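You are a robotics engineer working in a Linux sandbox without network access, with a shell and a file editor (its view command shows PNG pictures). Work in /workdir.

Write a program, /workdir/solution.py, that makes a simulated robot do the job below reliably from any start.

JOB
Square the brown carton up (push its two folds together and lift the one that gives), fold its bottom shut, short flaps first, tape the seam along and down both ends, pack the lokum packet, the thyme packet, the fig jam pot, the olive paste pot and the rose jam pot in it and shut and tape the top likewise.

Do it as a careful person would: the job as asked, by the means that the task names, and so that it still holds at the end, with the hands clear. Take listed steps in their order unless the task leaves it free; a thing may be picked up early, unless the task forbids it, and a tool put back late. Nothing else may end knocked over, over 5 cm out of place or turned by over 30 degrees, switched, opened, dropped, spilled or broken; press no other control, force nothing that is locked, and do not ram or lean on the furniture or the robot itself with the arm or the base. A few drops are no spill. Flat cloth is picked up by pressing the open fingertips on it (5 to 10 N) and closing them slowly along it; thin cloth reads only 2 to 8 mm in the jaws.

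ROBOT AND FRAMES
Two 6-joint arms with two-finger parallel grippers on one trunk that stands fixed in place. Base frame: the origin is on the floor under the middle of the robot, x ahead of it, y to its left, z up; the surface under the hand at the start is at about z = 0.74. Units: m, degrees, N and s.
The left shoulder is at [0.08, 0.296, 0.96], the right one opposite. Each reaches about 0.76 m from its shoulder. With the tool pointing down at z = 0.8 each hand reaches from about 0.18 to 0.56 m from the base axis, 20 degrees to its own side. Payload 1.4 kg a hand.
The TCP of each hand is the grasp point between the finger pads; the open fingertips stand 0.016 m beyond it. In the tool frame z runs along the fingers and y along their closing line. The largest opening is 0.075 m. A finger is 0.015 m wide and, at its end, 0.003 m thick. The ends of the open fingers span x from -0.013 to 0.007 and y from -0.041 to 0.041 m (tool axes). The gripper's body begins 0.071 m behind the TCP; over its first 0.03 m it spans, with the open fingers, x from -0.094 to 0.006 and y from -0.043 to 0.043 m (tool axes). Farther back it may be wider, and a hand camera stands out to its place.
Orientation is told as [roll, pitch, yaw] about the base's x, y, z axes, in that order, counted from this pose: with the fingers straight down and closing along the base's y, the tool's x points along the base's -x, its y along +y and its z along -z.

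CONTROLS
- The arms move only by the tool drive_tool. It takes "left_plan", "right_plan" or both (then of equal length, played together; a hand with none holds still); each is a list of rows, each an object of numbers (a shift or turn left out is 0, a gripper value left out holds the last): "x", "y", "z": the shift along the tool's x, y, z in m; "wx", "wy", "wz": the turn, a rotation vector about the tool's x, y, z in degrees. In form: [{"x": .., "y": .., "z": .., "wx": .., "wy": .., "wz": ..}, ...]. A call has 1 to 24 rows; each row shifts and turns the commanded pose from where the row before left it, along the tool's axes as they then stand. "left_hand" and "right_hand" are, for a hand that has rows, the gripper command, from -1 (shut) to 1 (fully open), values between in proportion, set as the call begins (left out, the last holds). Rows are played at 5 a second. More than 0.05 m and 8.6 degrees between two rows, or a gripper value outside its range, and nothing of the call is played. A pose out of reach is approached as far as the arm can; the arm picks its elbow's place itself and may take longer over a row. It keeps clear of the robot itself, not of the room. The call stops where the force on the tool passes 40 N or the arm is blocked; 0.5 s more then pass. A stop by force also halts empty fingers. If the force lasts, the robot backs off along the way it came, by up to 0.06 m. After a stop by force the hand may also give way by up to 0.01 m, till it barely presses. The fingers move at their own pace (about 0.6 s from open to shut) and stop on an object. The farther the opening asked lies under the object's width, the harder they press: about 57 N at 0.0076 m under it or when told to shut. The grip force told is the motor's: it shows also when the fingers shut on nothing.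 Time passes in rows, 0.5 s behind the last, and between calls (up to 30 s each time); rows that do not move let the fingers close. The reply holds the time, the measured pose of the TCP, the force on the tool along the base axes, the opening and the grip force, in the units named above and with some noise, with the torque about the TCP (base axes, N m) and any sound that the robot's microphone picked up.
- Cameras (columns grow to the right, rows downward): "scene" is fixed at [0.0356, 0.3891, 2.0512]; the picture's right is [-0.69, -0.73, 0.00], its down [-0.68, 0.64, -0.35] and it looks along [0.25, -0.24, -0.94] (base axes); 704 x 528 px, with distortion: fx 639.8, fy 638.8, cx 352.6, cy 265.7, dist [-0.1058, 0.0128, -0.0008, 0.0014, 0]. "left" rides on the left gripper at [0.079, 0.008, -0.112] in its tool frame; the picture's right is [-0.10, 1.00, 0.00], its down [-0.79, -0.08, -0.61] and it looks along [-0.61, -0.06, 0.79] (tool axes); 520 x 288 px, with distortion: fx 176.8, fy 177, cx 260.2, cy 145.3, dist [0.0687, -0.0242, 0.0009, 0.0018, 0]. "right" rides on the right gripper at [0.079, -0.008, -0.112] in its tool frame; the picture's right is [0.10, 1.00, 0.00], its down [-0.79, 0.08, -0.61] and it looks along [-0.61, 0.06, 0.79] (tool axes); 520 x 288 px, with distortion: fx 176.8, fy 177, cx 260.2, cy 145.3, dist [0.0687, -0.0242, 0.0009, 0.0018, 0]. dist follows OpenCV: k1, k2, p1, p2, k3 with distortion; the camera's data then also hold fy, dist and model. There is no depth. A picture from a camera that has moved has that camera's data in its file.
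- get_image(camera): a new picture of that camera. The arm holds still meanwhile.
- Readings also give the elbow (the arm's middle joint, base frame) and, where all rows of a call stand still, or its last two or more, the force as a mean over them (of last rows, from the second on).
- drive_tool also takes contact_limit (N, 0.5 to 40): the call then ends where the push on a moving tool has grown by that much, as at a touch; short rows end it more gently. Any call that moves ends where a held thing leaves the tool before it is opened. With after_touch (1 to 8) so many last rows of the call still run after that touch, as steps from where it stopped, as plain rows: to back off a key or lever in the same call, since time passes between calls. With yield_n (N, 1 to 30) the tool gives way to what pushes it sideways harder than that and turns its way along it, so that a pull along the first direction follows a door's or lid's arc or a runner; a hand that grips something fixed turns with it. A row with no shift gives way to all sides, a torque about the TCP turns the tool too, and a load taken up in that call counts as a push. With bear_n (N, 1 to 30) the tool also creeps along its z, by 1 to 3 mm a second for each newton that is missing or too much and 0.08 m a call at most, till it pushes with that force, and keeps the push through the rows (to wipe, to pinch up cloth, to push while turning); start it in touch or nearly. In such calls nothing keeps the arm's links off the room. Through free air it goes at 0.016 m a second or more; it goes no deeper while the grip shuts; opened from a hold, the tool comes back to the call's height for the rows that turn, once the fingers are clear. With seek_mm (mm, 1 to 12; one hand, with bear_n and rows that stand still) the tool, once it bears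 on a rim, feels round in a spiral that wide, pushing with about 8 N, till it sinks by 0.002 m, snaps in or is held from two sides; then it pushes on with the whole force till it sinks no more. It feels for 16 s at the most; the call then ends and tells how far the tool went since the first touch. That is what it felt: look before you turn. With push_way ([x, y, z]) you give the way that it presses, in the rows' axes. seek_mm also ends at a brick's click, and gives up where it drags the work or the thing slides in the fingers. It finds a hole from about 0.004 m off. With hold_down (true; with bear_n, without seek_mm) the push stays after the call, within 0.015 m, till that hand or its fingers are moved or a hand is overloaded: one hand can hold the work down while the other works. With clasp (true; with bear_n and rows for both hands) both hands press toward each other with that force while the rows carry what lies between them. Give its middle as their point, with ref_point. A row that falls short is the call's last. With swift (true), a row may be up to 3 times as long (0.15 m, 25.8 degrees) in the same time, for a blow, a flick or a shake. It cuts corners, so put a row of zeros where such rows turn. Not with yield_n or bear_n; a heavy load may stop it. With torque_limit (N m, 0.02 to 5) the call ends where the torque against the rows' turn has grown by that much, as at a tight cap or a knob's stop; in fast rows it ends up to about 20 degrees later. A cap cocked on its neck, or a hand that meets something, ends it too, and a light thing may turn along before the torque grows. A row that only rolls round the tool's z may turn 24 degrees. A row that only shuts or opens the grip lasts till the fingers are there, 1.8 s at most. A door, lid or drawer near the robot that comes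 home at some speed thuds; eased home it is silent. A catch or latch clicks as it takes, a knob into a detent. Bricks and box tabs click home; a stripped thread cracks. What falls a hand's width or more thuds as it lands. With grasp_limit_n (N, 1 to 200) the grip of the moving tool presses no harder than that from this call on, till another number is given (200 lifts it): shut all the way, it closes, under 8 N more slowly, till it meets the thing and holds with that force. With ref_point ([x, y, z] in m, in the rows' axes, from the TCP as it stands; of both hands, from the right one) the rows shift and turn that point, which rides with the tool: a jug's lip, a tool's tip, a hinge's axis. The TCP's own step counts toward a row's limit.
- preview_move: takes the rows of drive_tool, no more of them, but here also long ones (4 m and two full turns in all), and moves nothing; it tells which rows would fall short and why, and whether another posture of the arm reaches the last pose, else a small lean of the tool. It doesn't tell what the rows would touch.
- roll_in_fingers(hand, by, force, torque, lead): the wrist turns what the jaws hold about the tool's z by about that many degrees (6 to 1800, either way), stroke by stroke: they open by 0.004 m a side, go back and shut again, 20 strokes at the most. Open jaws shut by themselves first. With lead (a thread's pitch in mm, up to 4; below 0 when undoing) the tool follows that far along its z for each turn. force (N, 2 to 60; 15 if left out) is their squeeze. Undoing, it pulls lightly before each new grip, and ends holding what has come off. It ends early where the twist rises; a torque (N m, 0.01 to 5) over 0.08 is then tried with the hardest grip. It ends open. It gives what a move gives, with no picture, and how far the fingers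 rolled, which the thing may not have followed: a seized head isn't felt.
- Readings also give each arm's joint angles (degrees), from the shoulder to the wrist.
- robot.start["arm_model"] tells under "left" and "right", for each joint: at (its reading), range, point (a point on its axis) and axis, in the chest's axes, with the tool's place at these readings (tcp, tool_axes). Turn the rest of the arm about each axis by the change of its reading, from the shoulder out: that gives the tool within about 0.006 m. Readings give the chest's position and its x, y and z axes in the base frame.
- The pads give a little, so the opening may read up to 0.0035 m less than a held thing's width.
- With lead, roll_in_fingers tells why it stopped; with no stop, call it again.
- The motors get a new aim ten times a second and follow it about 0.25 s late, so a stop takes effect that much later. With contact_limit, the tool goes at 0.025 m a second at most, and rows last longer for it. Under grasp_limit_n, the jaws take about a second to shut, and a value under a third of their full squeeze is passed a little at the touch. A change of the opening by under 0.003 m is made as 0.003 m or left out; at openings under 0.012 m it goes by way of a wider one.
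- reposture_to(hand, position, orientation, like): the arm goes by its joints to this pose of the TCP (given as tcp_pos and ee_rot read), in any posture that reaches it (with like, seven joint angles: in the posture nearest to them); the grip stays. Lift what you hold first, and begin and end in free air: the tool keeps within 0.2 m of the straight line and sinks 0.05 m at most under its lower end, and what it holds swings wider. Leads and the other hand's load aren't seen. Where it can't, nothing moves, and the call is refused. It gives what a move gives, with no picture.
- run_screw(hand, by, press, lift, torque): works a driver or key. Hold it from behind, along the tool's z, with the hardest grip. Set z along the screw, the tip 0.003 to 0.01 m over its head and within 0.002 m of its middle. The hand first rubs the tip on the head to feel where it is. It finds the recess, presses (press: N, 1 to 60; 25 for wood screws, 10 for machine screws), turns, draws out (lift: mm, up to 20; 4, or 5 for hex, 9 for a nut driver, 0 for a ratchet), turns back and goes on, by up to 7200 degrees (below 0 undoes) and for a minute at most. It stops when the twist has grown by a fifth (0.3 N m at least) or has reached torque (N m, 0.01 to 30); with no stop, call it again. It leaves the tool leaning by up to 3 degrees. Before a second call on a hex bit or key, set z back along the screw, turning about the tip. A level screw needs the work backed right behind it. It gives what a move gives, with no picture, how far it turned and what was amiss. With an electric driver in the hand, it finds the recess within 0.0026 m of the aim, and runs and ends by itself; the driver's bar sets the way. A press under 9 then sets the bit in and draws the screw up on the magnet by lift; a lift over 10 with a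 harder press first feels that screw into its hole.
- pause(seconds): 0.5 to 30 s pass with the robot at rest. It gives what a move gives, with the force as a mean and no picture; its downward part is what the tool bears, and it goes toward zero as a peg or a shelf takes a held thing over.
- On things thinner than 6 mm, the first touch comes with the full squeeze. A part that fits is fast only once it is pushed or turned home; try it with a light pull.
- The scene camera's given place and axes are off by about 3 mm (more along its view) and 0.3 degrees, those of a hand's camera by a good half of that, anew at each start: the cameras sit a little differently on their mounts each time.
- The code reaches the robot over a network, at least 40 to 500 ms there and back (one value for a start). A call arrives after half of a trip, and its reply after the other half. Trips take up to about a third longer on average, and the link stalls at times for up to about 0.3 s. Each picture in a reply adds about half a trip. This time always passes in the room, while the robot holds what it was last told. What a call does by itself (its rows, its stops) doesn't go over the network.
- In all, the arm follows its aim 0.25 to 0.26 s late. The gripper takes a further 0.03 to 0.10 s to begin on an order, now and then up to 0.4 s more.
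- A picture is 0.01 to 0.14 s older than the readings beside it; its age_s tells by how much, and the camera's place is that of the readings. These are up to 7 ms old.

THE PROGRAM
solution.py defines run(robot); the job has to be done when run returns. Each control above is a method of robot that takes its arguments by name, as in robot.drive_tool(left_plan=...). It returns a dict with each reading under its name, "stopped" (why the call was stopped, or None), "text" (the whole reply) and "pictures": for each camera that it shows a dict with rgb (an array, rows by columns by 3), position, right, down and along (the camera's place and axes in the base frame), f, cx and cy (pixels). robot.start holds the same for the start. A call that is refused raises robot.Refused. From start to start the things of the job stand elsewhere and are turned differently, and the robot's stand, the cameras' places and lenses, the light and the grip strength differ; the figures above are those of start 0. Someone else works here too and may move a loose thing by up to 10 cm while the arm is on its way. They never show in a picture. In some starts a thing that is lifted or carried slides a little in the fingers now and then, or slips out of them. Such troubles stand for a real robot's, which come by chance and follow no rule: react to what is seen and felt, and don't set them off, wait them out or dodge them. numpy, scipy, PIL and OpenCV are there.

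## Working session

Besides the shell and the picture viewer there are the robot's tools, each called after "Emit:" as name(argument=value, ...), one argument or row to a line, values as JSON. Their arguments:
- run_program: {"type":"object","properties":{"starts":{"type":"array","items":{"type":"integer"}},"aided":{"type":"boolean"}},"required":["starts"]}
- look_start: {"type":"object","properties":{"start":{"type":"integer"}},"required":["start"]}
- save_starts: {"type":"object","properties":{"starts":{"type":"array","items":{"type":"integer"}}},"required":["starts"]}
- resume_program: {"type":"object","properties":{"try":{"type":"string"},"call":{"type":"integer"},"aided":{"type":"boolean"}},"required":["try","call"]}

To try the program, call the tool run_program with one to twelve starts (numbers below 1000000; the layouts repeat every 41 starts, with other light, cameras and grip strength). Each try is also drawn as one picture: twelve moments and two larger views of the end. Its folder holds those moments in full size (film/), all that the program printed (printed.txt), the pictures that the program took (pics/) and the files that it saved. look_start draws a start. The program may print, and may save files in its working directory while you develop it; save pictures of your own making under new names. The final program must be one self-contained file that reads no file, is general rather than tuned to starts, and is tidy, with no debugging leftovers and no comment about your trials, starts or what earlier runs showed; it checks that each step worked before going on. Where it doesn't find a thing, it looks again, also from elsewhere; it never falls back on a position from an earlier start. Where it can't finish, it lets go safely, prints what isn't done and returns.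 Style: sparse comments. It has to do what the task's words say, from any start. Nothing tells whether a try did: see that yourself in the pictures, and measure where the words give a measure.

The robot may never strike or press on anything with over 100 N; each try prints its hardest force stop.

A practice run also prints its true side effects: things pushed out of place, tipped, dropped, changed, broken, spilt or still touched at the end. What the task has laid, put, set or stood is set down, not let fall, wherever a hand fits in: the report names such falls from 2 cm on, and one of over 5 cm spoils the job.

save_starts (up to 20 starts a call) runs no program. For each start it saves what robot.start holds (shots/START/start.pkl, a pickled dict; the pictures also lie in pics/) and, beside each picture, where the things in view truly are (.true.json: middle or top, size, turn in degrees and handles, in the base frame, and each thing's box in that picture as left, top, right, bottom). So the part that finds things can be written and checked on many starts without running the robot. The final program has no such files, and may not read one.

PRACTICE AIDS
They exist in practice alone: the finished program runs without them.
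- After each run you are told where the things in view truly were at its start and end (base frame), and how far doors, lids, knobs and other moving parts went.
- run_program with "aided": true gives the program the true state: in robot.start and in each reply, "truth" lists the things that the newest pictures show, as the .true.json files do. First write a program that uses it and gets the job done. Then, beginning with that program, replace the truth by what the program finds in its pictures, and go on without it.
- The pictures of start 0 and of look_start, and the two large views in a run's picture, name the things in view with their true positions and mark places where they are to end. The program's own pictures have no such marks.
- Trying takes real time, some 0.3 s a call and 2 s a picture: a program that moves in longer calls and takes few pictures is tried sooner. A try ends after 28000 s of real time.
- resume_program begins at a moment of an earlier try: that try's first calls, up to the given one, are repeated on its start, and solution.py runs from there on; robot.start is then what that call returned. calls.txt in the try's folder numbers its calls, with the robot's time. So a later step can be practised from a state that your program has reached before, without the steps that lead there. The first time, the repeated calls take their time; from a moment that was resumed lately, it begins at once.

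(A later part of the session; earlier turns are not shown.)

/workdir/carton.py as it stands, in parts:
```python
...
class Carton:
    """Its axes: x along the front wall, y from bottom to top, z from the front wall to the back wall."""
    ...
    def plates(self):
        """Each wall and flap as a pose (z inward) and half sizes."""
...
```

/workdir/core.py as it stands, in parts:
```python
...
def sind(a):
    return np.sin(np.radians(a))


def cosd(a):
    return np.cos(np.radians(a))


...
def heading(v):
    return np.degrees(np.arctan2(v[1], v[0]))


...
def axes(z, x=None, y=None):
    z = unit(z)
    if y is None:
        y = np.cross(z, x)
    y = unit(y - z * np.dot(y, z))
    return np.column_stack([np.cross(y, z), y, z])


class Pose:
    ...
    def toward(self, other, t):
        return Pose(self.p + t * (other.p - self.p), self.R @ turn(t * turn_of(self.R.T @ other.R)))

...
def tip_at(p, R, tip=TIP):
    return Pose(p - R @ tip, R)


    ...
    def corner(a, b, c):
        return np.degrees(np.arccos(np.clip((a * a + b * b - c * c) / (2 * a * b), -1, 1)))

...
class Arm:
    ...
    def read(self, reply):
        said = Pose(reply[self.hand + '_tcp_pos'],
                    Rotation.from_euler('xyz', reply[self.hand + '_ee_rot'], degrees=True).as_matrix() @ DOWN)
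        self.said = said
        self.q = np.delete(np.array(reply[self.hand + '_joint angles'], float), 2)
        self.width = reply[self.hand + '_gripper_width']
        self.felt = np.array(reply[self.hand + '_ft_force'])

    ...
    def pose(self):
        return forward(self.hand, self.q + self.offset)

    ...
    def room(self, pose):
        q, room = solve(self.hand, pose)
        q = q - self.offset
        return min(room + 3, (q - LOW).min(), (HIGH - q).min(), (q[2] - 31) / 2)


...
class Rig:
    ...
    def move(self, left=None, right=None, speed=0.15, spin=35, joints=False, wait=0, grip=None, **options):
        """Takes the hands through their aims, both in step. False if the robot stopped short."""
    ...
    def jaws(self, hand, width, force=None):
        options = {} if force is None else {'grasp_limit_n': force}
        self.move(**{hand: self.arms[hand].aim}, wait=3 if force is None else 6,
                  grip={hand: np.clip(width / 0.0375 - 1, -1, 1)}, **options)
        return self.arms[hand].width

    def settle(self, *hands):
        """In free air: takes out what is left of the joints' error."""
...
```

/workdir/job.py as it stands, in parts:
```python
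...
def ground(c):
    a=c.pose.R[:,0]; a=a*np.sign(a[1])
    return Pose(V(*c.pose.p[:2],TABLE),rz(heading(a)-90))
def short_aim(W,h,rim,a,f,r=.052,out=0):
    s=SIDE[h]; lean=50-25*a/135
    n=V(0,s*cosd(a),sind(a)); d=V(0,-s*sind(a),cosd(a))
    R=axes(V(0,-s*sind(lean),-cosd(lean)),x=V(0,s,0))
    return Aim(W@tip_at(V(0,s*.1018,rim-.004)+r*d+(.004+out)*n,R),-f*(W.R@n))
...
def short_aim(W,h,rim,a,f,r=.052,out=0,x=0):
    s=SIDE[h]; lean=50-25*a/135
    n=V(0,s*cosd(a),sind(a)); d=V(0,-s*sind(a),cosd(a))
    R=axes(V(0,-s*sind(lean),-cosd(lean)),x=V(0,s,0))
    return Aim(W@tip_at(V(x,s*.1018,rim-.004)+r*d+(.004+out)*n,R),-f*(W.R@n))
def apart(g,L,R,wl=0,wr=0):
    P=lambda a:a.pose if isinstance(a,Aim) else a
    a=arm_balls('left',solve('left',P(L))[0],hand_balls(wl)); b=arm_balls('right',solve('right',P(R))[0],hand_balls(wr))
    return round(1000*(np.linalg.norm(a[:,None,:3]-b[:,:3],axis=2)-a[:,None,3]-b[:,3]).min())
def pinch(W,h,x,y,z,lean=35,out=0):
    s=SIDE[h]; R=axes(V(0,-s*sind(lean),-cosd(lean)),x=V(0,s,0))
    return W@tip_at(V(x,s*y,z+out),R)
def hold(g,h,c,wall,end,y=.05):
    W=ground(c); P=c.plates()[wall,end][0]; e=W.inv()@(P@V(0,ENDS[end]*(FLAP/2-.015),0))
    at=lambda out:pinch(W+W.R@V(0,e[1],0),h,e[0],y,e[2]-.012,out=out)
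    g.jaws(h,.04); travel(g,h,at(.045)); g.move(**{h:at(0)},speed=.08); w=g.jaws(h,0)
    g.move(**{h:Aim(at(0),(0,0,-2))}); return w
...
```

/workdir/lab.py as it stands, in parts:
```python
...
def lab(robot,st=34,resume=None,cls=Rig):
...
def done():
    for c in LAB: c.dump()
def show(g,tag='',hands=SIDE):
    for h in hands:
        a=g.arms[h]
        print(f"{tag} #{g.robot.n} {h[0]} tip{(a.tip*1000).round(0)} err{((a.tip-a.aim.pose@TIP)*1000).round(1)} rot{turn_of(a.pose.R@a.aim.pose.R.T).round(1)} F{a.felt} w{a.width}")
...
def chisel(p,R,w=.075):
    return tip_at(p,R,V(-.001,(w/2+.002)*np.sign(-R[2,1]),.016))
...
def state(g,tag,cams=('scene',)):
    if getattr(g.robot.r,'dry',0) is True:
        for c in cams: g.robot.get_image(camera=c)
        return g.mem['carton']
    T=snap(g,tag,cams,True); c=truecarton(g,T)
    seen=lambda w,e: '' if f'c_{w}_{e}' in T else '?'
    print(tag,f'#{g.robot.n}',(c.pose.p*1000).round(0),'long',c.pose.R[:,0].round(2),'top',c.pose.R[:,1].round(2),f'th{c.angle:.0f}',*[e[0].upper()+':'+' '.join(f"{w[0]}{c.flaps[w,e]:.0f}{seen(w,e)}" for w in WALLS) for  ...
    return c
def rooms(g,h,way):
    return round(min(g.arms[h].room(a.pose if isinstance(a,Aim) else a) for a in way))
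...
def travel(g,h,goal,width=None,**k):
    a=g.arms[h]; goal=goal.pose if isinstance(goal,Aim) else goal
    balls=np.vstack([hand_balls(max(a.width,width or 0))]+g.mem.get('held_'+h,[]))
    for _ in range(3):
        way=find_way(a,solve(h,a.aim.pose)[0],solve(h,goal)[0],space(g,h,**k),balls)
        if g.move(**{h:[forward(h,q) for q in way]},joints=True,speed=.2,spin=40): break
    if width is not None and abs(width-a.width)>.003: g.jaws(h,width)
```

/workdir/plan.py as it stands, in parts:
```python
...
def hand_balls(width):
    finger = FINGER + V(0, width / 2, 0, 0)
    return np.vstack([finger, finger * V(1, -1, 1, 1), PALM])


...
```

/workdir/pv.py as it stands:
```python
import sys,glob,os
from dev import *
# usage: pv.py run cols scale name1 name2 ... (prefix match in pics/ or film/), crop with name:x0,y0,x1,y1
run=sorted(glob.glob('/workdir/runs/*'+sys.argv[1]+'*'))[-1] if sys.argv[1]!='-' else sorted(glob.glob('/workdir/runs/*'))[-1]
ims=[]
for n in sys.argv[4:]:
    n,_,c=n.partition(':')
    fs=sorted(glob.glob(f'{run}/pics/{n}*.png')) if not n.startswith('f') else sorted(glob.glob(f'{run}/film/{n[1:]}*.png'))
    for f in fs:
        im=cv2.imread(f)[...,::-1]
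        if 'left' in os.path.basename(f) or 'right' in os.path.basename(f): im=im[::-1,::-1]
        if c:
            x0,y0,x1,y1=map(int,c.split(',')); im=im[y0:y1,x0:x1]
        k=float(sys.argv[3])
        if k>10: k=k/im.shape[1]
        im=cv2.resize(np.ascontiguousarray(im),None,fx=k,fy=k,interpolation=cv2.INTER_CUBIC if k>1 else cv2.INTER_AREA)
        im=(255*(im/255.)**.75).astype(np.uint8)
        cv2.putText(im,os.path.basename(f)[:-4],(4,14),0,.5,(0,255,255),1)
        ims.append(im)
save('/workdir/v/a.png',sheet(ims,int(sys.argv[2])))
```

```bash
cd /workdir
cat > solution.py <<'E'
import sys
sys.path.insert(0,'/workdir')
from job import *
def run(robot):
    g=lab(robot,resume=('022',85)); c=g.mem['carton']; dry=getattr(robot,'dry',0) is True
    g.move(right=g.right.aim.pose+V(-.0,-.03,.0)); g.move(right=g.right.aim.pose+V(-.03,-.1,.02))
    w=hold(g,'left',c,'front','bottom'); c=state(g,'a',['scene','left']); print(w)
    if w<.001 and not dry: return done()
    rim=.173; h='right'
    def A(a,f,**k):
        P=c.plates()['front'][0]; W=ground(c); W=Pose(V(*P.p[:2],TABLE)+.0718*W.R[:,0],W.R)
        return short_aim(W,h,rim,a,f,x=-np.interp(a,(45,90),(.04,.005)),**k)
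    print([apart(g,g.left.aim,A(a,0)) for a in range(0,136,15)],rooms(g,h,[A(a,0) for a in range(0,136,15)]))
    travel(g,h,A(0,0,out=.04),0)
    g.move(right=A(0,0,out=.02)); 
    for a in (30,60,90):
        g.move(right=[A(b,4) for b in range(a-15,a+1,15)],speed=.05,wait=1); show(g,'',[h]); c=state(g,f'c{a}',['scene',h])
        if not dry and (abs(c.angle-90)>18 or c.flaps[h,'bottom']<a-30): return done()
    for a in (90,110,135,150):
        g.move(right=[A(b,4) for b in (min(a,90),a)],speed=.05,wait=5); show(g,'',[h]); c=state(g,f'd{a}',['scene',h])
        g.move(right=[A(b,0) for b in range(a-15,4,-15)],speed=.08,wait=2); c=state(g,f'e{a}',['scene',h])
        if a<150: g.move(right=[A(b,3) for b in range(30,91,15)],speed=.06)
    done()
E
python dry.py | grep -v '^ #'
```

```text
   TIGHT right call 86 0.5 [ 13.  42.  35.  87.  67. -74.]
   TIGHT right call 87 0.5 [ -0.  30.  50.  87.  66. -88.]
   TIGHT left call 88 -0.7 [ -5.  79.  31.  88.  48. -22.]
   TIGHT left call 89 -0.7 [ 43.  18.  77.  55.  64. -41.]
0.0
[122, 104, 85, 69, 58, 53, 53, 54, 59, 67] 23
   TIGHT right call 95 0.5 [  -8.   11.  101.   74.   39. -100.]
dry time 53.000000000000014
```

Emit:
resume_program(
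  try="022_start34",
  call=85,
  aided=true,
)

```text
start 34: the program ran to its end; ended at 184 s after 18 calls; force stops 0; side effects: w carton right bottom is still touched; w carton front bottom is still touched; picture: runs/027_start34/film.png
truly, at the start (base frame, m): brown carton middle [0.444, -0.048, 0.742], turned -100.0 degrees; lokum packet middle [0.545, 0.395, 0.759], turned -77.0 degrees; brown carton inside top [0.4, -0.04, 0.813], turned -100.0 degrees; thyme packet middle [0.571, 0.278, 0.761], turned -77.0 degrees; fig jam pot middle [0.614, 0.441, 0.765], turned -77.0 degrees; olive paste pot middle [0.632, 0.363, 0.765], turned -77.0 degrees; rose jam pot middle [0.649, 0.285, 0.765], turned -77.0 degrees; brown carton left bottom flap middle [0.368, -0.004, 0.748], turned to 0.0 degrees (shut 90.0, open 0.0); brown carton front bottom flap middle [0.359, -0.033, 0.742], turned to 0.0 degrees (shut 90.0, open 0.0); brown carton back bottom flap middle [0.334, -0.171, 0.751], turned to 0.0 degrees (shut 90.0, open 0.0); brown carton left wall middle [0.449, -0.019, 0.748], turned to 2.0 degrees (shut 90.0, open 0.0); brown carton back wall middle [0.419, -0.186, 0.751], turned to 178.0 degrees (shut 90.0, open 0.0); brown carton left top flap middle [0.53, -0.033, 0.748], turned to 0.0 degrees (shut 90.0, open 0.0); brown carton front top flap middle [0.529, -0.063, 0.742], turned to 0.0 degrees (shut 90.0, open 0.0); brown carton back top flap middle [0.504, -0.201, 0.751], turned to 0.0 degrees (shut 90.0, open 0.0)
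truly, at the end (base frame, m): brown carton middle [0.354, -0.078, 0.863], turned -90.0 degrees; lokum packet middle [0.545, 0.395, 0.759], turned -77.0 degrees; thyme packet middle [0.575, 0.28, 0.761], turned -76.0 degrees; fig jam pot middle [0.614, 0.441, 0.765], turned -77.0 degrees; olive paste pot middle [0.632, 0.363, 0.765], turned -77.0 degrees; rose jam pot middle [0.649, 0.285, 0.765], turned -77.0 degrees; brown carton right bottom flap middle [0.424, -0.159, 0.943], turned to 12.8 degrees (shut 90.0, open 0.0); brown carton front bottom flap middle [0.355, -0.079, 0.949], turned to 0.0 degrees (shut 90.0, open 0.0); brown carton right wall middle [0.426, -0.166, 0.861], turned to 101.4 degrees (shut 90.0, open 0.0); brown carton left bottom flap middle [0.424, 0.037, 0.947], turned to 0.2 degrees (shut 90.0, open 0.0); brown carton left wall middle [0.424, 0.038, 0.864], turned to 101.4 degrees (shut 90.0, open 0.0); brown carton back bottom flap middle [0.5, -0.051, 0.949], turned to -8.1 degrees (shut 90.0, open 0.0); brown carton right top flap middle [0.425, -0.165, 0.779], turned to 0.0 degrees (shut 90.0, open 0.0); brown carton back wall middle [0.495, -0.05, 0.863], turned to 78.6 degrees (shut 90.0, open 0.0); brown carton front top flap middle [0.355, -0.077, 0.777], turned to 1.0 degrees (shut 90.0, open 0.0); brown carton left top flap middle [0.424, 0.038, 0.782], turned to 1.2 degrees (shut 90.0, open 0.0)
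truly, parts that move: brown carton left bottom flap turns from 90 (shut) to 0 (open) degrees: 0 at the start, 0 to 0.2 on the way, 0.2 at the end; brown carton front bottom flap turns from 90 (shut) to 0 (open) degrees: 0 at the start, 0 to 1.2 on the way, 0 at the end; brown carton back bottom flap turns from 90 (shut) to 0 (open) degrees: 0 at the start, -8.1 to 0 on the way, -8.1 at the end; brown carton left wall turns from 90 (shut) to 0 (open) degrees: 2 at the start, 2 to 101.4 on the way, 101.4 at the end; brown carton back wall turns from 90 (shut) to 0 (open) degrees: 178 at the start, 78.6 to 178 on the way, 78.6 at the end; brown carton left top flap turns from 90 (shut) to 0 (open) degrees: 0 at the start, 0 to 1.2 on the way, 1.2 at the end; brown carton front top flap turns from 90 (shut) to 0 (open) degrees: 0 at the start, 0 to 1.2 on the way, 1 at the end; brown carton back top flap turns from 90 (shut) to 0 (open) degrees: 0 at the start, 0 to 0.1 on the way, 0.1 at the end
a #94 [ 424. -103.  861.] long [-0.01 -1.   -0.  ] top [-0.  0. -1.] th76 B:f1 r1 b-8 l0 T:f1 r-0? b0? l1 
0.0024
[123, 105, 86, 70, 59, 55, 55, 55, 60, 69] 22
 #98 r tip[ 393. -175.  950.] err[ 7.  -9.8 -5.6] rot[-2.1 -1.2 -0.9] F[ 4.7 -6.8  2.3] w0.0
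c30 #100 [426. -74. 861.] long [-0.01 -1.   -0.  ] top [-0.  0. -1.] th100 B:f0 r13 b-8 l0 T:f1 r-0? b0 l1 
 #101 r tip[ 409. -169.  926.] err[ 10.8 -24.6 -12.3] rot[-5.9 -1.5 -1.9] F[-2.8 -7.8  0.6] w0.0
c60 #103 [425. -64. 863.] long [ 0.   -1.   -0.01] top [-0.    0.01 -1.  ] th101 B:f0 r13 b-8 l0 T:f1 r0 b0 l1
```

```bash
cd /workdir
cat >> job.py <<'E'
def stand(g,c,target,az=45,p0=35):
    """target: frame on the table under the middle of the held (back) wall."""
    W=ground(c); P=c.plates()['back','bottom'][0]; edge=P@V(0,-FLAP/2,0); L=.244
    W=Pose(V(*edge[:2],TABLE),W.R); hgt=edge[2]-TABLE; e=V(0,0,hgt)
    Rg=axes(V(cosd(az),sind(az),0),y=-Z)
    def at(p,pitch,gap=0,F=W):
        R=ry(pitch)@Rg; return F@tip_at(p+.024*ry(pitch)[:,0],R,V(-.003,gap/2,.016))
    gap=.05; under=V(-.004,0,-.002)
    way=[at(e+under+V(-.045,0,0),p0,gap),at(e+under,p0,gap),at(e+V(.012,0,.025),p0,gap)]
    top=e+V(0,0,L*sind(p0)+hgt*(cosd(p0)-1)-.005)
    a=at(top,p0); b=at(V(0,0,L),90,F=target)
    arc=[a.toward(b,t)+(.008+.03*sind(180*t))*Z for t in (.25,.5,.75,1)]
    print('rooms',[rooms(g,'right',[w]) for w in way+[a]+arc])
    g.jaws('right',gap); travel(g,'right',way[0]); g.settle('right')
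    g.move(right=way[1],speed=.05); show(g,'',['right']); state(g,'s0',['scene','right'])
    g.move(right=way[2],speed=.07)
    g.move(right=at(e+V(.025,0,.05),p0),speed=.07,grip=dict(right=-1),wait=1); show(g,'',['right']); state(g,'s0b',['scene','right'])
    g.move(right=a,speed=.12,wait=1)
    g.move(right=arc,wait=1); show(g,'',['right']); state(g,'s2')
    g.move(right=Aim(b,(0,0,-1.5)),speed=.04,wait=1)
    if getattr(g.robot.r,'dry',0) is True:
        c.pose=Pose(V(0,0,0),target.R@ry(90)@W.R.T@c.pose.R); c.pose.p=target.p+.122*Z-c.plates()['back'][0].p
    return state(g,'s3')
def door_aim(B,th,a,f,d=.05,r=.052,out=0):
    """B: frame on the table under the inner back-left corner."""
    t=V(-sind(th),cosd(th),0); w=V(cosd(th),sind(th),0); lean=50-25*a/135
    n=w*cosd(a)+Z*sind(a); up=Z*cosd(a)-w*sind(a)
    R=axes(V(0,-sind(lean),-cosd(lean)),x=Y)
    return Aim(B@tip_at(d*t+.0018*w+.169*Z+r*up+(.005+out)*n,R),-f*(B.R@n))
E
cat > solution.py <<'E'
import sys
sys.path.insert(0,'/workdir')
from job import *
def run(robot):
    g=lab(robot,resume=('014',35)); dry=getattr(robot,'dry',0) is True
    if dry: g.mem['carton']=Carton(Pose((.43,-.12,.765),rz(-100)),18)
    g.move(left=g.left.aim.pose+V(0,.03,.02),right=g.right.aim.pose+V(0,-.03,.02))
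    g.move(left=g.left.aim.pose+V(-.05,.03,.12),right=g.right.aim.pose+V(-.05,-.03,.12))
    c=state(g,'a')
    c=stand(g,c,Pose((.465,-.15,TABLE)))
    if not dry and (g.right.width<.001 or abs(c.pose.R[2,1])<.95): return done()
    P=c.plates()['back'][0]; W=ground(c); B=Pose(V(*P.p[:2],TABLE)+W.R@V(-.0018,.1,0),W.R)
    A=lambda th,a,f,**k:door_aim(B,th,a,f,d=np.interp(a,(45,90),(.05,.065)),**k)
    print([apart(g,A(90,a,0),g.right.aim) for a in range(0,136,15)],rooms(g,'left',[A(90,a,0) for a in range(0,136,15)]),rooms(g,'left',[A(c.angle,0,0,out=.03)]))
    travel(g,'left',A(c.angle,0,0,out=.025),0)
    g.move(left=[A(th,0,(th-15)/15) for th in (30,45,60,75)],speed=.05,wait=1); show(g); c=state(g,'o',['scene','left'])
    for a in (30,60,90):
        g.move(left=[A(87,b,4) for b in range(a-15,a+1,15)],speed=.05,wait=1); show(g,'',['left']); c=state(g,f'c{a}',['scene','left'])
        if not dry and (abs(c.angle-90)>18 or c.flaps['left','bottom']<a-30): return done()
    done()
E
python dry.py | grep -v '^ #'
```

```text
rooms [-79, -41, -13, -6, 20, 44, 37, 20]Traceback (most recent call last):
  File "/workdir/dry.py", line 35, in <module>
    import runpy; f=Fake(); runpy.run_path('/workdir/solution.py')['run'](f); print('dry time',f.t)
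                            ~~~~~~~~~~~~~~~~~~~~~~~~~~~~~~~~~~~~~~~~~~~~~^^^
  File "/workdir/solution.py", line 10, in run
    c=stand(g,c,Pose((.465,-.15,TABLE)))
  File "/workdir/job.py", line 75, in stand
    g.jaws('right',gap); travel(g,'right',way[0]); g.settle('right')
                         ~~~~~~^^^^^^^^^^^^^^^^^^
  File "/workdir/lab.py", line 116, in travel
    way=find_way(a,solve(h,a.aim.pose)[0],solve(h,goal)[0],space(g,h,**k),balls)
  File "/workdir/plan.py", line 91, in find_way
    raise Trouble(f'the {arm.hand} arm finds no free way')
core.Trouble: the right arm finds no free way
```

```bash
cd /workdir; cat > t.py <<'E'
from job import *
arm={h:Arm(h) for h in SIDE}
for h in SIDE: arm[h].offset=V(0,2.2,-2.8,3.5,0,0)
def rm(h,x,y,z,az,p0):
    s=SIDE[h]
    best=-99
    Rg=axes(V(cosd(az),-s*sind(az),0),y=s*Z)
    R=ry(p0)@Rg
    P=tip_at(V(x,y,z),R,V(-.003,-s*.025,.016))
    low=(P@hand_balls(.05)[:,:3])[:,2]-hand_balls(.05)[:,3]
    return arm[h].room(P), low.min()-TABLE
for h in SIDE:
  for x,y in ((.29,-.2),(.29,-.1),(.36,-.2),(.36,-.1),(.29,0),(.36,0)):
    print(h,x,y,' | '.join(' '.join(f'{rm(h,x,y,.775,az,p0)[0]:4.0f}' for p0 in (25,35,45,55,65)) for az in (0,22,45,60)))
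E
python t.py
```

```text
left 0.29 -0.2    5    0   -7   -7  -14 |   32   31   29   26   23 |   26   38   42   40   38 |   10   19   27   35   42
left 0.29 -0.1   25   30   28   26   23 |   39   46   44   42   39 |    7   20   33   39   43 |  -10    1   11   21   30
left 0.36 -0.2    5   -7   -8  -16  -24 |   30   28   25   21   16 |   29   39   38   35   32 |   15   24   33   40   37
left 0.36 -0.1   29   29   26   22   17 |   39   43   41   38   34 |   11   25   38   48   45 |   -1    9   20   30   40
left 0.29 0   26   36   45   42   40 |   22   26   30   35   41 |  -17    1   14   18   24 |  -34  -20   -5   10   18
left 0.36 0   32   40   42   38   34 |   20   33   38   44   46 |   -8   10   25   30   37 |  -18   -4   10   24   33
right 0.29 -0.2   -1    2    7   14   21 |  -77  -29   -8    1   10 |  -78  -36   -8    0   10 |  -11   -1    3    4    6
right 0.29 -0.1   23   25   29   34   40 |   -8    4    8   14   22 |  -56  -29   -2    3   10 |  -61  -40  -14    3    9
right 0.36 -0.2    3   10   17   25   35 |  -31   -0    6   15   25 |  -28    3    8   16   26 |   -0   12   12   12   12
right 0.36 -0.1   26   30   36   43   46 |   -3   13   19   26   35 |  -27   -3   12   18   26 |  -28   -8   12   19   26
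right 0.29 0   26   36   45   42   40 |   22   26   30   35   41 |  -17    1   14   18   24 |  -34  -20   -5   10   18
right 0.36 0   32   40   42   38   34 |   20   33   38   44   46 |   -8   10   25   30   37 |  -18   -4   10   24   33
```

```bash
cd /workdir; cat > t.py <<'E'
from job import *
arm={h:Arm(h) for h in SIDE}
for h in SIDE: arm[h].offset=V(0,2.2,-2.8,3.5,0,0)
def rm(h,x,y,z,lean,pitch=0,flip=1):
    s=SIDE[h]
    R=ry(-pitch)@axes(V(0,-s*sind(lean),-cosd(lean)),x=V(0,s*flip,0))
    return arm[h].room(tip_at(V(x,y,z),R))
for h,pts in (('right',((.48,-.13),(.48,-.2),(.44,-.13),(.40,-.13),(.40,-.2),(.34,-.2))),('left',((.34,-.07),(.34,0),(.48,-.05),(.48,.02)))):
  for x,y in pts:
   for z in (.96,.995):
    print(h,x,y,z,' | '.join(' '.join(f'{rm(h,x,y,z,l,p):4.0f}' for l in (0,22,35,45,60)) for p in (0,10)))
E
python t.py
```

```text
right 0.48 -0.13 0.96  -15   10   17   21   24 |   13   22   26   28   29
right 0.48 -0.13 0.995  -18   -2    8   14   20 |    3   17   22   24   27
right 0.48 -0.2 0.96    1    9   11   12    8 |   19   25   26   27   17
right 0.48 -0.2 0.995  -14   -1    2    3   -0 |   10   18   20   20   15
right 0.44 -0.13 0.96    3   17   24   28   28 |   19   29   32   34   29
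right 0.44 -0.13 0.995   -9    8   15   20   25 |   10   24   28   31   29
right 0.4 -0.13 0.96    9   22   28   32   28 |   22   34   37   40   29
right 0.4 -0.13 0.995   -0   14   20   24   28 |   14   27   33   36   29
right 0.4 -0.2 0.96   12   19   20   20   15 |   25   32   33   28   14
right 0.4 -0.2 0.995    4   10   12   12    8 |   17   24   25   25   14
right 0.34 -0.2 0.96   16   22   23   22   13 |   26   32   34   28   11
right 0.34 -0.2 0.995    8   14   15   14    8 |   18   25   26   24   11
left 0.34 -0.07 0.96  -13   16   27   33   42 |   -9   23   32   37   45
left 0.34 -0.07 0.995  -22   10   22   30   39 |  -12   18   28   34   42
left 0.34 0 0.96    1   26   33   38   39 |   13   31   38   42   45
left 0.34 0 0.995  -13   20   29   35   39 |    4   27   34   39   45
left 0.48 -0.05 0.96  -48  -19   -7   11   23 |  -33   -7   13   20   29
left 0.48 -0.05 0.995  -55  -28  -10    4   20 |  -41  -11    6   16   25
left 0.48 0.02 0.96  -27   -7   11   18   26 |  -11   13   21   26   32
left 0.48 0.02 0.995  -36  -12    2   12   22 |  -20    5   16   21   28
```

```bash
cd /workdir; python - <<'E'
s=open('job.py').read()
s=s.replace("def stand(g,c,target,az=45,p0=35):","def stand(g,c,target,az=10,p0=45):").replace("b=at(V(0,0,L),90,F=target)\n    arc","b=at(V(0,0,L),86,F=target)\n    arc")
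s+='''def slide(g,h,c,wall,end,y=.05,lean=45):
    W=ground(c); P=c.plates()[wall,end][0]; e=W.inv()@(P@V(0,ENDS[end]*(FLAP/2-.015),0))
    P=pinch(W+W.R@V(0,e[1],0),h,e[0],y,e[2]-.010,lean=lean); P=tip_at(P@TIP,ry(-3)@P.R)
    print('slide room',rooms(g,h,[P]))
    g.move(**{h:g.arms[h].aim.pose}); g.jaws(h,.022); g.move(**{h:P},speed=.08); w=g.jaws(h,0)
    g.move(**{h:Aim(P,(0,0,-1.5))}); return w
'''
open('job.py','w').write(s)
s=open('solution.py').read()
s=s.replace("Pose((.465,-.15,TABLE))","Pose((.46,-.12,TABLE))").replace("    P=c.plates()['back'][0]; W","    w=slide(g,'right',c,'back','bottom'); c=state(g,'h'); print(w)\n    if not dry and w<.001: return done()\n    P=c.plates()['back'][0]; W")
open('solution.py','w').write(s)
E
python dry.py | grep -v '^ #'
```

```text
rooms [10, 12, 15, 27, 47, 38, 28, 10]
slide room 24
0.0
[143, 124, 106, 90, 78, 71, 69, 69, 72, 74] 22 21
dry time 41.8
```

Emit:
resume_program(
  try="014_start34",
  call=35,
  aided=true,
)

```text
start 34: the program ran to its end; ended at 94 s after 31 calls; force stops 0; side effects: w carton back bottom is still touched; w carton left bottom is still touched; picture: runs/028_start34/film.png
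truly, at the start (base frame, m): brown carton middle [0.444, -0.048, 0.742], turned -100.0 degrees; lokum packet middle [0.545, 0.395, 0.759], turned -77.0 degrees; brown carton inside top [0.4, -0.04, 0.813], turned -100.0 degrees; thyme packet middle [0.571, 0.278, 0.761], turned -77.0 degrees; fig jam pot middle [0.614, 0.441, 0.765], turned -77.0 degrees; olive paste pot middle [0.632, 0.363, 0.765], turned -77.0 degrees; rose jam pot middle [0.649, 0.285, 0.765], turned -77.0 degrees; brown carton left bottom flap middle [0.368, -0.004, 0.748], turned to 0.0 degrees (shut 90.0, open 0.0); brown carton front bottom flap middle [0.359, -0.033, 0.742], turned to 0.0 degrees (shut 90.0, open 0.0); brown carton back bottom flap middle [0.334, -0.171, 0.751], turned to 0.0 degrees (shut 90.0, open 0.0); brown carton left wall middle [0.449, -0.019, 0.748], turned to 2.0 degrees (shut 90.0, open 0.0); brown carton back wall middle [0.419, -0.186, 0.751], turned to 178.0 degrees (shut 90.0, open 0.0); brown carton left top flap middle [0.53, -0.033, 0.748], turned to 0.0 degrees (shut 90.0, open 0.0); brown carton front top flap middle [0.529, -0.063, 0.742], turned to 0.0 degrees (shut 90.0, open 0.0); brown carton back top flap middle [0.504, -0.201, 0.751], turned to 0.0 degrees (shut 90.0, open 0.0)
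truly, at the end (base frame, m): brown carton middle [0.407, 0.022, 0.859], turned -88.0 degrees; lokum packet middle [0.545, 0.395, 0.759], turned -77.0 degrees; brown carton inside top [0.467, 0.024, 0.919], turned -88.0 degrees; thyme packet middle [0.571, 0.278, 0.761], turned -77.0 degrees; fig jam pot middle [0.614, 0.441, 0.765], turned -77.0 degrees; olive paste pot middle [0.632, 0.363, 0.765], turned -77.0 degrees; rose jam pot middle [0.649, 0.285, 0.765], turned -77.0 degrees; brown carton right bottom flap middle [0.415, -0.146, 0.942], turned to -0.3 degrees (shut 90.0, open 0.0); brown carton front bottom flap middle [0.385, 0.02, 0.942], turned to -3.2 degrees (shut 90.0, open 0.0); brown carton back bottom flap middle [0.445, -0.111, 0.953], turned to -13.7 degrees (shut 90.0, open 0.0); brown carton left bottom flap middle [0.408, 0.054, 0.945], turned to 4.3 degrees (shut 90.0, open 0.0); brown carton right wall middle [0.434, -0.145, 0.862], turned to 17.2 degrees (shut 90.0, open 0.0); brown carton back wall middle [0.457, -0.11, 0.868], turned to 162.8 degrees (shut 90.0, open 0.0); brown carton left wall middle [0.43, 0.057, 0.865], turned to 17.2 degrees (shut 90.0, open 0.0); brown carton right top flap middle [0.454, -0.142, 0.782], turned to 1.1 degrees (shut 90.0, open 0.0); brown carton front top flap middle [0.429, 0.024, 0.775], turned to 2.5 degrees (shut 90.0, open 0.0)
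truly, parts that move: brown carton left bottom flap turns from 90 (shut) to 0 (open) degrees: 0 at the start, 0 to 4.3 on the way, 4.3 at the end; brown carton front bottom flap turns from 90 (shut) to 0 (open) degrees: 0 at the start, -3.2 to 0.1 on the way, -3.2 at the end; brown carton back bottom flap turns from 90 (shut) to 0 (open) degrees: 0 at the start, -27 to 0 on the way, -13.7 at the end; brown carton left wall turns from 90 (shut) to 0 (open) degrees: 2 at the start, 2 to 77.9 on the way, 17.2 at the end; brown carton back wall turns from 90 (shut) to 0 (open) degrees: 178 at the start, 102.1 to 178 on the way, 162.8 at the end; brown carton left top flap turns from 90 (shut) to 0 (open) degrees: 0 at the start, -3.4 to 0 on the way, -1.1 at the end; brown carton front top flap turns from 90 (shut) to 0 (open) degrees: 0 at the start, 0 to 5.5 on the way, 2.5 at the end; brown carton back top flap turns from 90 (shut) to 0 (open) degrees: 0 at the start, -1.7 to 0 on the way, -1.4 at the end
a #38 [ 439. -109.  766.] long [-0.2  -0.98  0.  ] top [ 0.98 -0.2   0.  ] th18 B:f-0 r0 b-1 l0 T:f0? r0? b0 l0 
rooms [15, 17, 20, 32, 47, 37, 27, 10]
 #42 r tip[ 337. -157.  790.] err[ 1.2 -1.2  0.5] rot[ 0.1 -0.1 -0.3] F[-2.7 -1.4  2.3] w0.05
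s0 #44 [ 439. -109.  765.] long [-0.2  -0.98  0.  ] top [ 0.98 -0.2  -0.  ] th18 B:f-0 r0 b-1 l0 T:f0 r0? b0 l0 
 #46 r tip[ 354. -161.  833.] err[ 6.8 -3.3  9.4] rot[-0.1 -2.6 -1.3] F[-1.1 -0.2 -1.3] w0.0024
s0b #48 [ 456. -102.  778.] long [-0.16 -0.98 -0.06] top [ 0.96 -0.14 -0.26] th4 B:f0 r0 b-27 l0 T:f2 r0? b-2 l-2 
 #50 r tip[ 463. -128.  974.] err[ 1.7 -8.3  6. ] rot[-1.  -1.2  0.4] F[-5.8 -3.1 -1.8] w0.0024
s2 #51 [449. -48. 867.] long [ 0.02 -1.   -0.07] top [ 0.26  0.07 -0.96] th27 B:f0 r0 b-10 l0 T:f3 r0? b-2? l-1 
s3 #53 [447. -49. 866.] long [ 0.02 -1.   -0.06] top [ 0.23  0.07 -0.97] th23 B:f0 r0 b-8 l0 T:f6 r0? b-2? l-3 
slide room 21
h #59 [442. -42. 865.] long [ 0.01 -1.   -0.02] top [ 0.21  0.02 -0.98] th22 B:f0 r-0 b-10 l0 T:f6? r1 b-2? l-1 
0.0024
[156, 137, 119, 103, 91, 83, 81, 81, 81, 82] 22 22
 #61 l tip[427.   5. 967.] err[ 6.2 -7.5  6.3] rot[-1.8 -1.6 -0.6] F[6.8 1.1 0.8] w0.0
 #61 r tip[ 453. -173.  961.] err[-8.2 -3.3 -2.8] rot[-0.1  1.5  0.4] F[-0.3 -0.8  2.9] w0.0024
o #63 [434. -42. 864.] long [ 0.04 -1.   -0.02] top [ 0.24  0.03 -0.97] th21 B:f-2 r-0 b-13 l4 T:f3 r1 b-2? l-1 
 #64 l tip[428. -30. 962.] err[11.4 -5.9  6. ] rot[-1.6 -3.  -0.2] F[1.7 2.7 1.4] w0.0
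c30 #66 [432. -44. 863.] long [ 0.04 -1.   -0.01] top [ 0.23  0.02 -0.97] th17 B:f-3 r-0 b-14 l4 T:f3? r1 b-2? l-1
```

```bash
cd /workdir; python pv.py - 3 560 ss0b_scene:300,120,560,360 ss0b_right ss2_scene:280,100,540,340 sh_scene:280,100,540,340 so_scene:280,100,540,340 so_left
```

```text
(no output)
```

View /workdir/v/a.png

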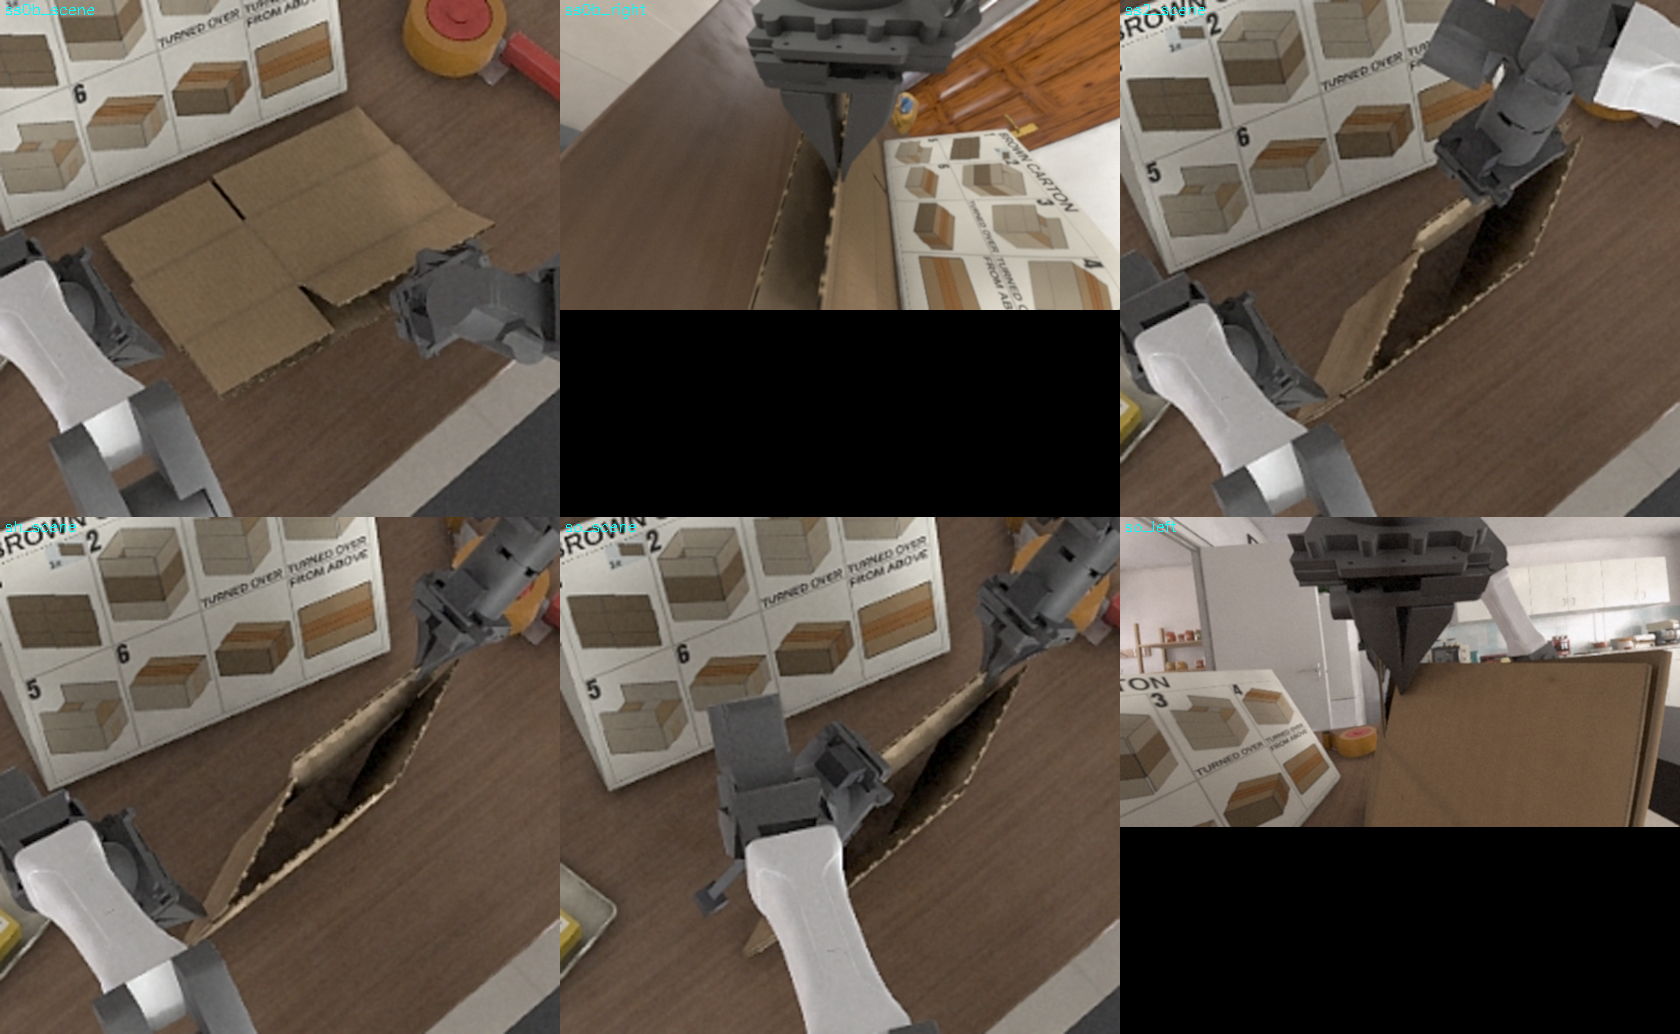

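```bash
cd /workdir
cat > solution.py <<'E'
import sys
sys.path.insert(0,'/workdir')
from job import *
def run(robot):
    g=lab(robot,resume=('014',25)); dry=getattr(robot,'dry',0) is True
    if dry: g.mem['carton']=Carton(Pose((.43,-.06,.81),rz(-100)),78)
    c=state(g,'a'); show(g); P=c.plates()['front'][0]
    F=Pose(V(*P.p[:2],TABLE)-.1*P.R[:,0],rz(heading(P.R[:,0]))); u,v=F.R[:,0],F.R[:,1]
    print(F.inv()@low(g.right),F.inv()@g.left.tip)
    R=g.right.aim.pose.R
    def A(th,f,r=.122):
        n=-u*sind(th)+Z*cosd(th)
        return Aim(chisel(F@V(.2+r*cosd(th),-.105,.0035+r*sind(th))-.005*n,R),f*n)
    print([apart(g,g.left.aim,A(t,0),0,.075) for t in (80,95,110,125)],rooms(g,'right',[A(t,0) for t in (80,95,110,125)]))
    for th in (95,110,120):
        g.move(right=A(th,2.5),speed=.06,wait=1); show(g); c=state(g,f'b{th}')
    g.move(right=[A(t,1) for t in (100,80)]+[A(t,0) for t in (60,40)],speed=.06,wait=1); c=state(g,'c')
    done()
E
python dry.py | grep -v '^ #'
```

```text
[ 0.2176 -0.0925  0.1259] [ 0.1164 -0.1033  0.0015]
[30, 13, 12, 0] 40
dry time 8.4
```

Emit:
resume_program(
  try="014_start34",
  call=25,
  aided=true,
)

```text
start 34: the program ran to its end; ended at 52 s after 9 calls; force stops 0; side effects: w carton front bottom is still touched; picture: runs/029_start34/film.png
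truly, at the start (base frame, m): brown carton middle [0.444, -0.048, 0.742], turned -100.0 degrees; lokum packet middle [0.545, 0.395, 0.759], turned -77.0 degrees; brown carton inside top [0.4, -0.04, 0.813], turned -100.0 degrees; thyme packet middle [0.571, 0.278, 0.761], turned -77.0 degrees; fig jam pot middle [0.614, 0.441, 0.765], turned -77.0 degrees; olive paste pot middle [0.632, 0.363, 0.765], turned -77.0 degrees; rose jam pot middle [0.649, 0.285, 0.765], turned -77.0 degrees; brown carton left bottom flap middle [0.368, -0.004, 0.748], turned to 0.0 degrees (shut 90.0, open 0.0); brown carton front bottom flap middle [0.359, -0.033, 0.742], turned to 0.0 degrees (shut 90.0, open 0.0); brown carton back bottom flap middle [0.334, -0.171, 0.751], turned to 0.0 degrees (shut 90.0, open 0.0); brown carton left wall middle [0.449, -0.019, 0.748], turned to 2.0 degrees (shut 90.0, open 0.0); brown carton back wall middle [0.419, -0.186, 0.751], turned to 178.0 degrees (shut 90.0, open 0.0); brown carton left top flap middle [0.53, -0.033, 0.748], turned to 0.0 degrees (shut 90.0, open 0.0); brown carton front top flap middle [0.529, -0.063, 0.742], turned to 0.0 degrees (shut 90.0, open 0.0); brown carton back top flap middle [0.504, -0.201, 0.751], turned to 0.0 degrees (shut 90.0, open 0.0)
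truly, at the end (base frame, m): brown carton middle [0.454, -0.049, 0.742], turned -102.0 degrees; lokum packet middle [0.545, 0.395, 0.759], turned -77.0 degrees; brown carton inside top [0.41, -0.04, 0.813], turned -102.0 degrees; thyme packet middle [0.571, 0.278, 0.761], turned -77.0 degrees; fig jam pot middle [0.614, 0.441, 0.765], turned -77.0 degrees; olive paste pot middle [0.632, 0.363, 0.765], turned -77.0 degrees; rose jam pot middle [0.649, 0.285, 0.765], turned -77.0 degrees; brown carton front bottom flap middle [0.369, -0.032, 0.742], turned to -0.0 degrees (shut 90.0, open 0.0); brown carton right bottom flap middle [0.345, -0.171, 0.8], turned to 1.4 degrees (shut 90.0, open 0.0); brown carton left bottom flap middle [0.385, 0.027, 0.802], turned to 0.2 degrees (shut 90.0, open 0.0); brown carton back bottom flap middle [0.353, -0.111, 0.861], turned to -1.3 degrees (shut 90.0, open 0.0); brown carton right wall middle [0.425, -0.188, 0.8], turned to 54.9 degrees (shut 90.0, open 0.0); brown carton back wall middle [0.438, -0.128, 0.86], turned to 125.1 degrees (shut 90.0, open 0.0); brown carton left wall middle [0.466, 0.011, 0.802], turned to 54.9 degrees (shut 90.0, open 0.0); brown carton right top flap middle [0.506, -0.205, 0.8], turned to -0.0 degrees (shut 90.0, open 0.0); brown carton front top flap middle [0.538, -0.067, 0.742], turned to 0.5 degrees (shut 90.0, open 0.0)
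truly, parts that move: brown carton left bottom flap turns from 90 (shut) to 0 (open) degrees: 0 at the start, 0 to 0.2 on the way, 0.2 at the end; brown carton front bottom flap turns from 90 (shut) to 0 (open) degrees: 0 at the start, -0.6 to 0 on the way, -0 at the end; brown carton back bottom flap turns from 90 (shut) to 0 (open) degrees: 0 at the start, -1.4 to 0 on the way, -1.3 at the end; brown carton left wall turns from 90 (shut) to 0 (open) degrees: 2 at the start, 2 to 112.6 on the way, 54.9 at the end; brown carton back wall turns from 90 (shut) to 0 (open) degrees: 178 at the start, 67.5 to 178 on the way, 125.1 at the end; brown carton left top flap turns from 90 (shut) to 0 (open) degrees: 0 at the start, 0 to 0 on the way, 0 at the end; brown carton front top flap turns from 90 (shut) to 0 (open) degrees: 0 at the start, 0 to 0.5 on the way, 0.5 at the end; brown carton back top flap turns from 90 (shut) to 0 (open) degrees: 0 at the start, 0 to 0 on the way, 0 at the end
a #26 [451. -64. 812.] long [-0.2  -0.98 -0.  ] top [ 0.98 -0.2   0.  ] th78 B:f-0 r8 b-1 l0 T:f0? r-0 b0 l0? 
 #26 l tip[328. -44. 742.] err[-2.3  1.3 -2.1] rot[ 0.3  1.  -0.3] F[-3.2  1.5 11.6] w0.0
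 #26 r tip[ 328. -118.  893.] err[ 0.3 -1.2 -2. ] rot[-0.8 -0.5  0. ] F[-2.2 -2.8 -2.2] w0.0749
[ 0.2208 -0.1107  0.1258] [ 0.12   -0.1242  0.0014]
[39, 27, 29, 5] 45
 #27 l tip[328. -44. 742.] err[-2.3  1.3 -2.1] rot[ 0.3  1.  -0.3] F[-3.2  1.7 10.3] w0.0
 #27 r tip[334. -92. 893.] err[-5.   1.6 -0.7] rot[0.2 1.3 0.1] F[-5.4 -2.7 -2.2] w0.0749
b95 #28 [454. -49. 814.] long [-0.2  -0.98 -0.  ] top [ 0.98 -0.2   0.  ] th90 B:f-0 r8 b-1 l0 T:f0? r-0 b0 l0? 
 #29 l tip[328. -44. 742.] err[-2.3  1.3 -2.1] rot[ 0.3  1.  -0.3] F[-3.7  1.1 11.7] w0.0
 #29 r tip[341. -64. 884.] err[-4.3 -1.  -3.9] rot[-0.3  1.  -0.1] F[-5.3 -3.3  0.1] w0.0749
b110 #30 [457. -32. 812.] long [-0.2  -0.98  0.  ] top [ 0.98 -0.2  -0.  ] th104 B:f-0 r8 b-1 l0 T:f0? r-0 b0 l0? 
 #31 l tip[328. -44. 742.] err[-2.3  1.3 -2.1] rot[ 0.3  1.  -0.3] F[-4.4  0.7 11.6] w0.0
 #31 r tip[344. -48. 877.] err[-4.9 -4.4 -3. ] rot[-0.6  1.   0. ] F[-4.6 -4.   1.2] w0.0749
b120 #32 [459. -23. 809.] long [-0.2  -0.98 -0.  ] top [ 0.98 -0.2  -0.  ] th113 B:f-1 r8 b-1 l0 T:f0? r-0 b0 l0? 
c #34 [446. -89. 801.] long [-0.2  -0.98 -0.  ] top [ 0.98 -0.2  -0.  ] th55 B:f-0 r1 b-1 l0 T:f0 r-0? b0 l0?
```

```bash
cd /workdir
cat > t.py <<'E'
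from job import *
arm={h:Arm(h) for h in SIDE}
for h in SIDE: arm[h].offset=V(0,2.2,-2.8,3.5,0,0)
def rm(h,x,y,z,az,p0):
    s=SIDE[h]
    Rg=axes(V(cosd(az),-s*sind(az),0),y=s*Z)
    R=ry(p0)@Rg
    P=tip_at(V(x,y,z),R,V(-.003,-s*.015,.016))
    return arm[h].room(P)
for h in ['right']:
  for x,y in ((.27,-.16),(.27,-.1),(.32,-.16),(.32,-.1),(.37,-.16),(.37,-.1)):
   for z in (.85,.92):
    print(h,x,y,z,' | '.join(' '.join(f'{rm(h,x,y,z,az,p0):4.0f}' for p0 in (5,15,25,35,45)) for az in (-10,0,10,22)))
E
python t.py
```

```text
right 0.27 -0.16 0.85    3   13   22   25   29 |   -9    5    9   14   19 |  -49   -6   -2    4   11 |  -87  -55  -13   -6    2
right 0.27 -0.16 0.92    3   13   23   33   39 |    1   11   18   24   30 |   -8   -0    8   16   23 |  -43  -10   -0    8   16
right 0.27 -0.1 0.85    3   13   23   33   42 |    7   15   24   28   33 |  -19    8   12   17   22 |  -46   -6    0    5   11
right 0.27 -0.1 0.92    3   13   23   33   42 |    7   15   26   36   42 |    5   12   19   26   33 |   -8    1    8   16   23
right 0.32 -0.16 0.85   -6   15   20   26   32 |  -30    5    9   16   23 |  -49   -8    0    7   15 |  -73  -40   -8   -1    7
right 0.32 -0.16 0.92   10   18   27   34   41 |    2    8   16   25   33 |  -11   -0    8   17   26 |  -29   -8    1   10   20
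right 0.32 -0.1 0.85    8   15   25   34   44 |   -8   19   23   29   35 |  -25   10   13   19   26 |  -43  -10    3    9   16
right 0.32 -0.1 0.92    8   15   25   34   44 |   15   22   29   37   44 |    2   12   19   27   35 |  -10    3   10   18   26
right 0.37 -0.16 0.85  -13   18   23   30   37 |  -26    8   14   21   29 |  -39   -6    7   13   22 |  -53  -22    0    7   15
right 0.37 -0.16 0.92    9   20   28   37   46 |   -0   12   20   29   38 |   -9    5   13   22   31 |  -17   -1    7   16   26
right 0.37 -0.1 0.85    4   21   29   38   46 |  -10   22   27   33   40 |  -22    9   18   24   32 |  -34   -7   10   15   23
right 0.37 -0.1 0.92   16   21   29   38   43 |   10   24   32   40   48 |    1   16   23   31   40 |   -7    8   15   23   32
```

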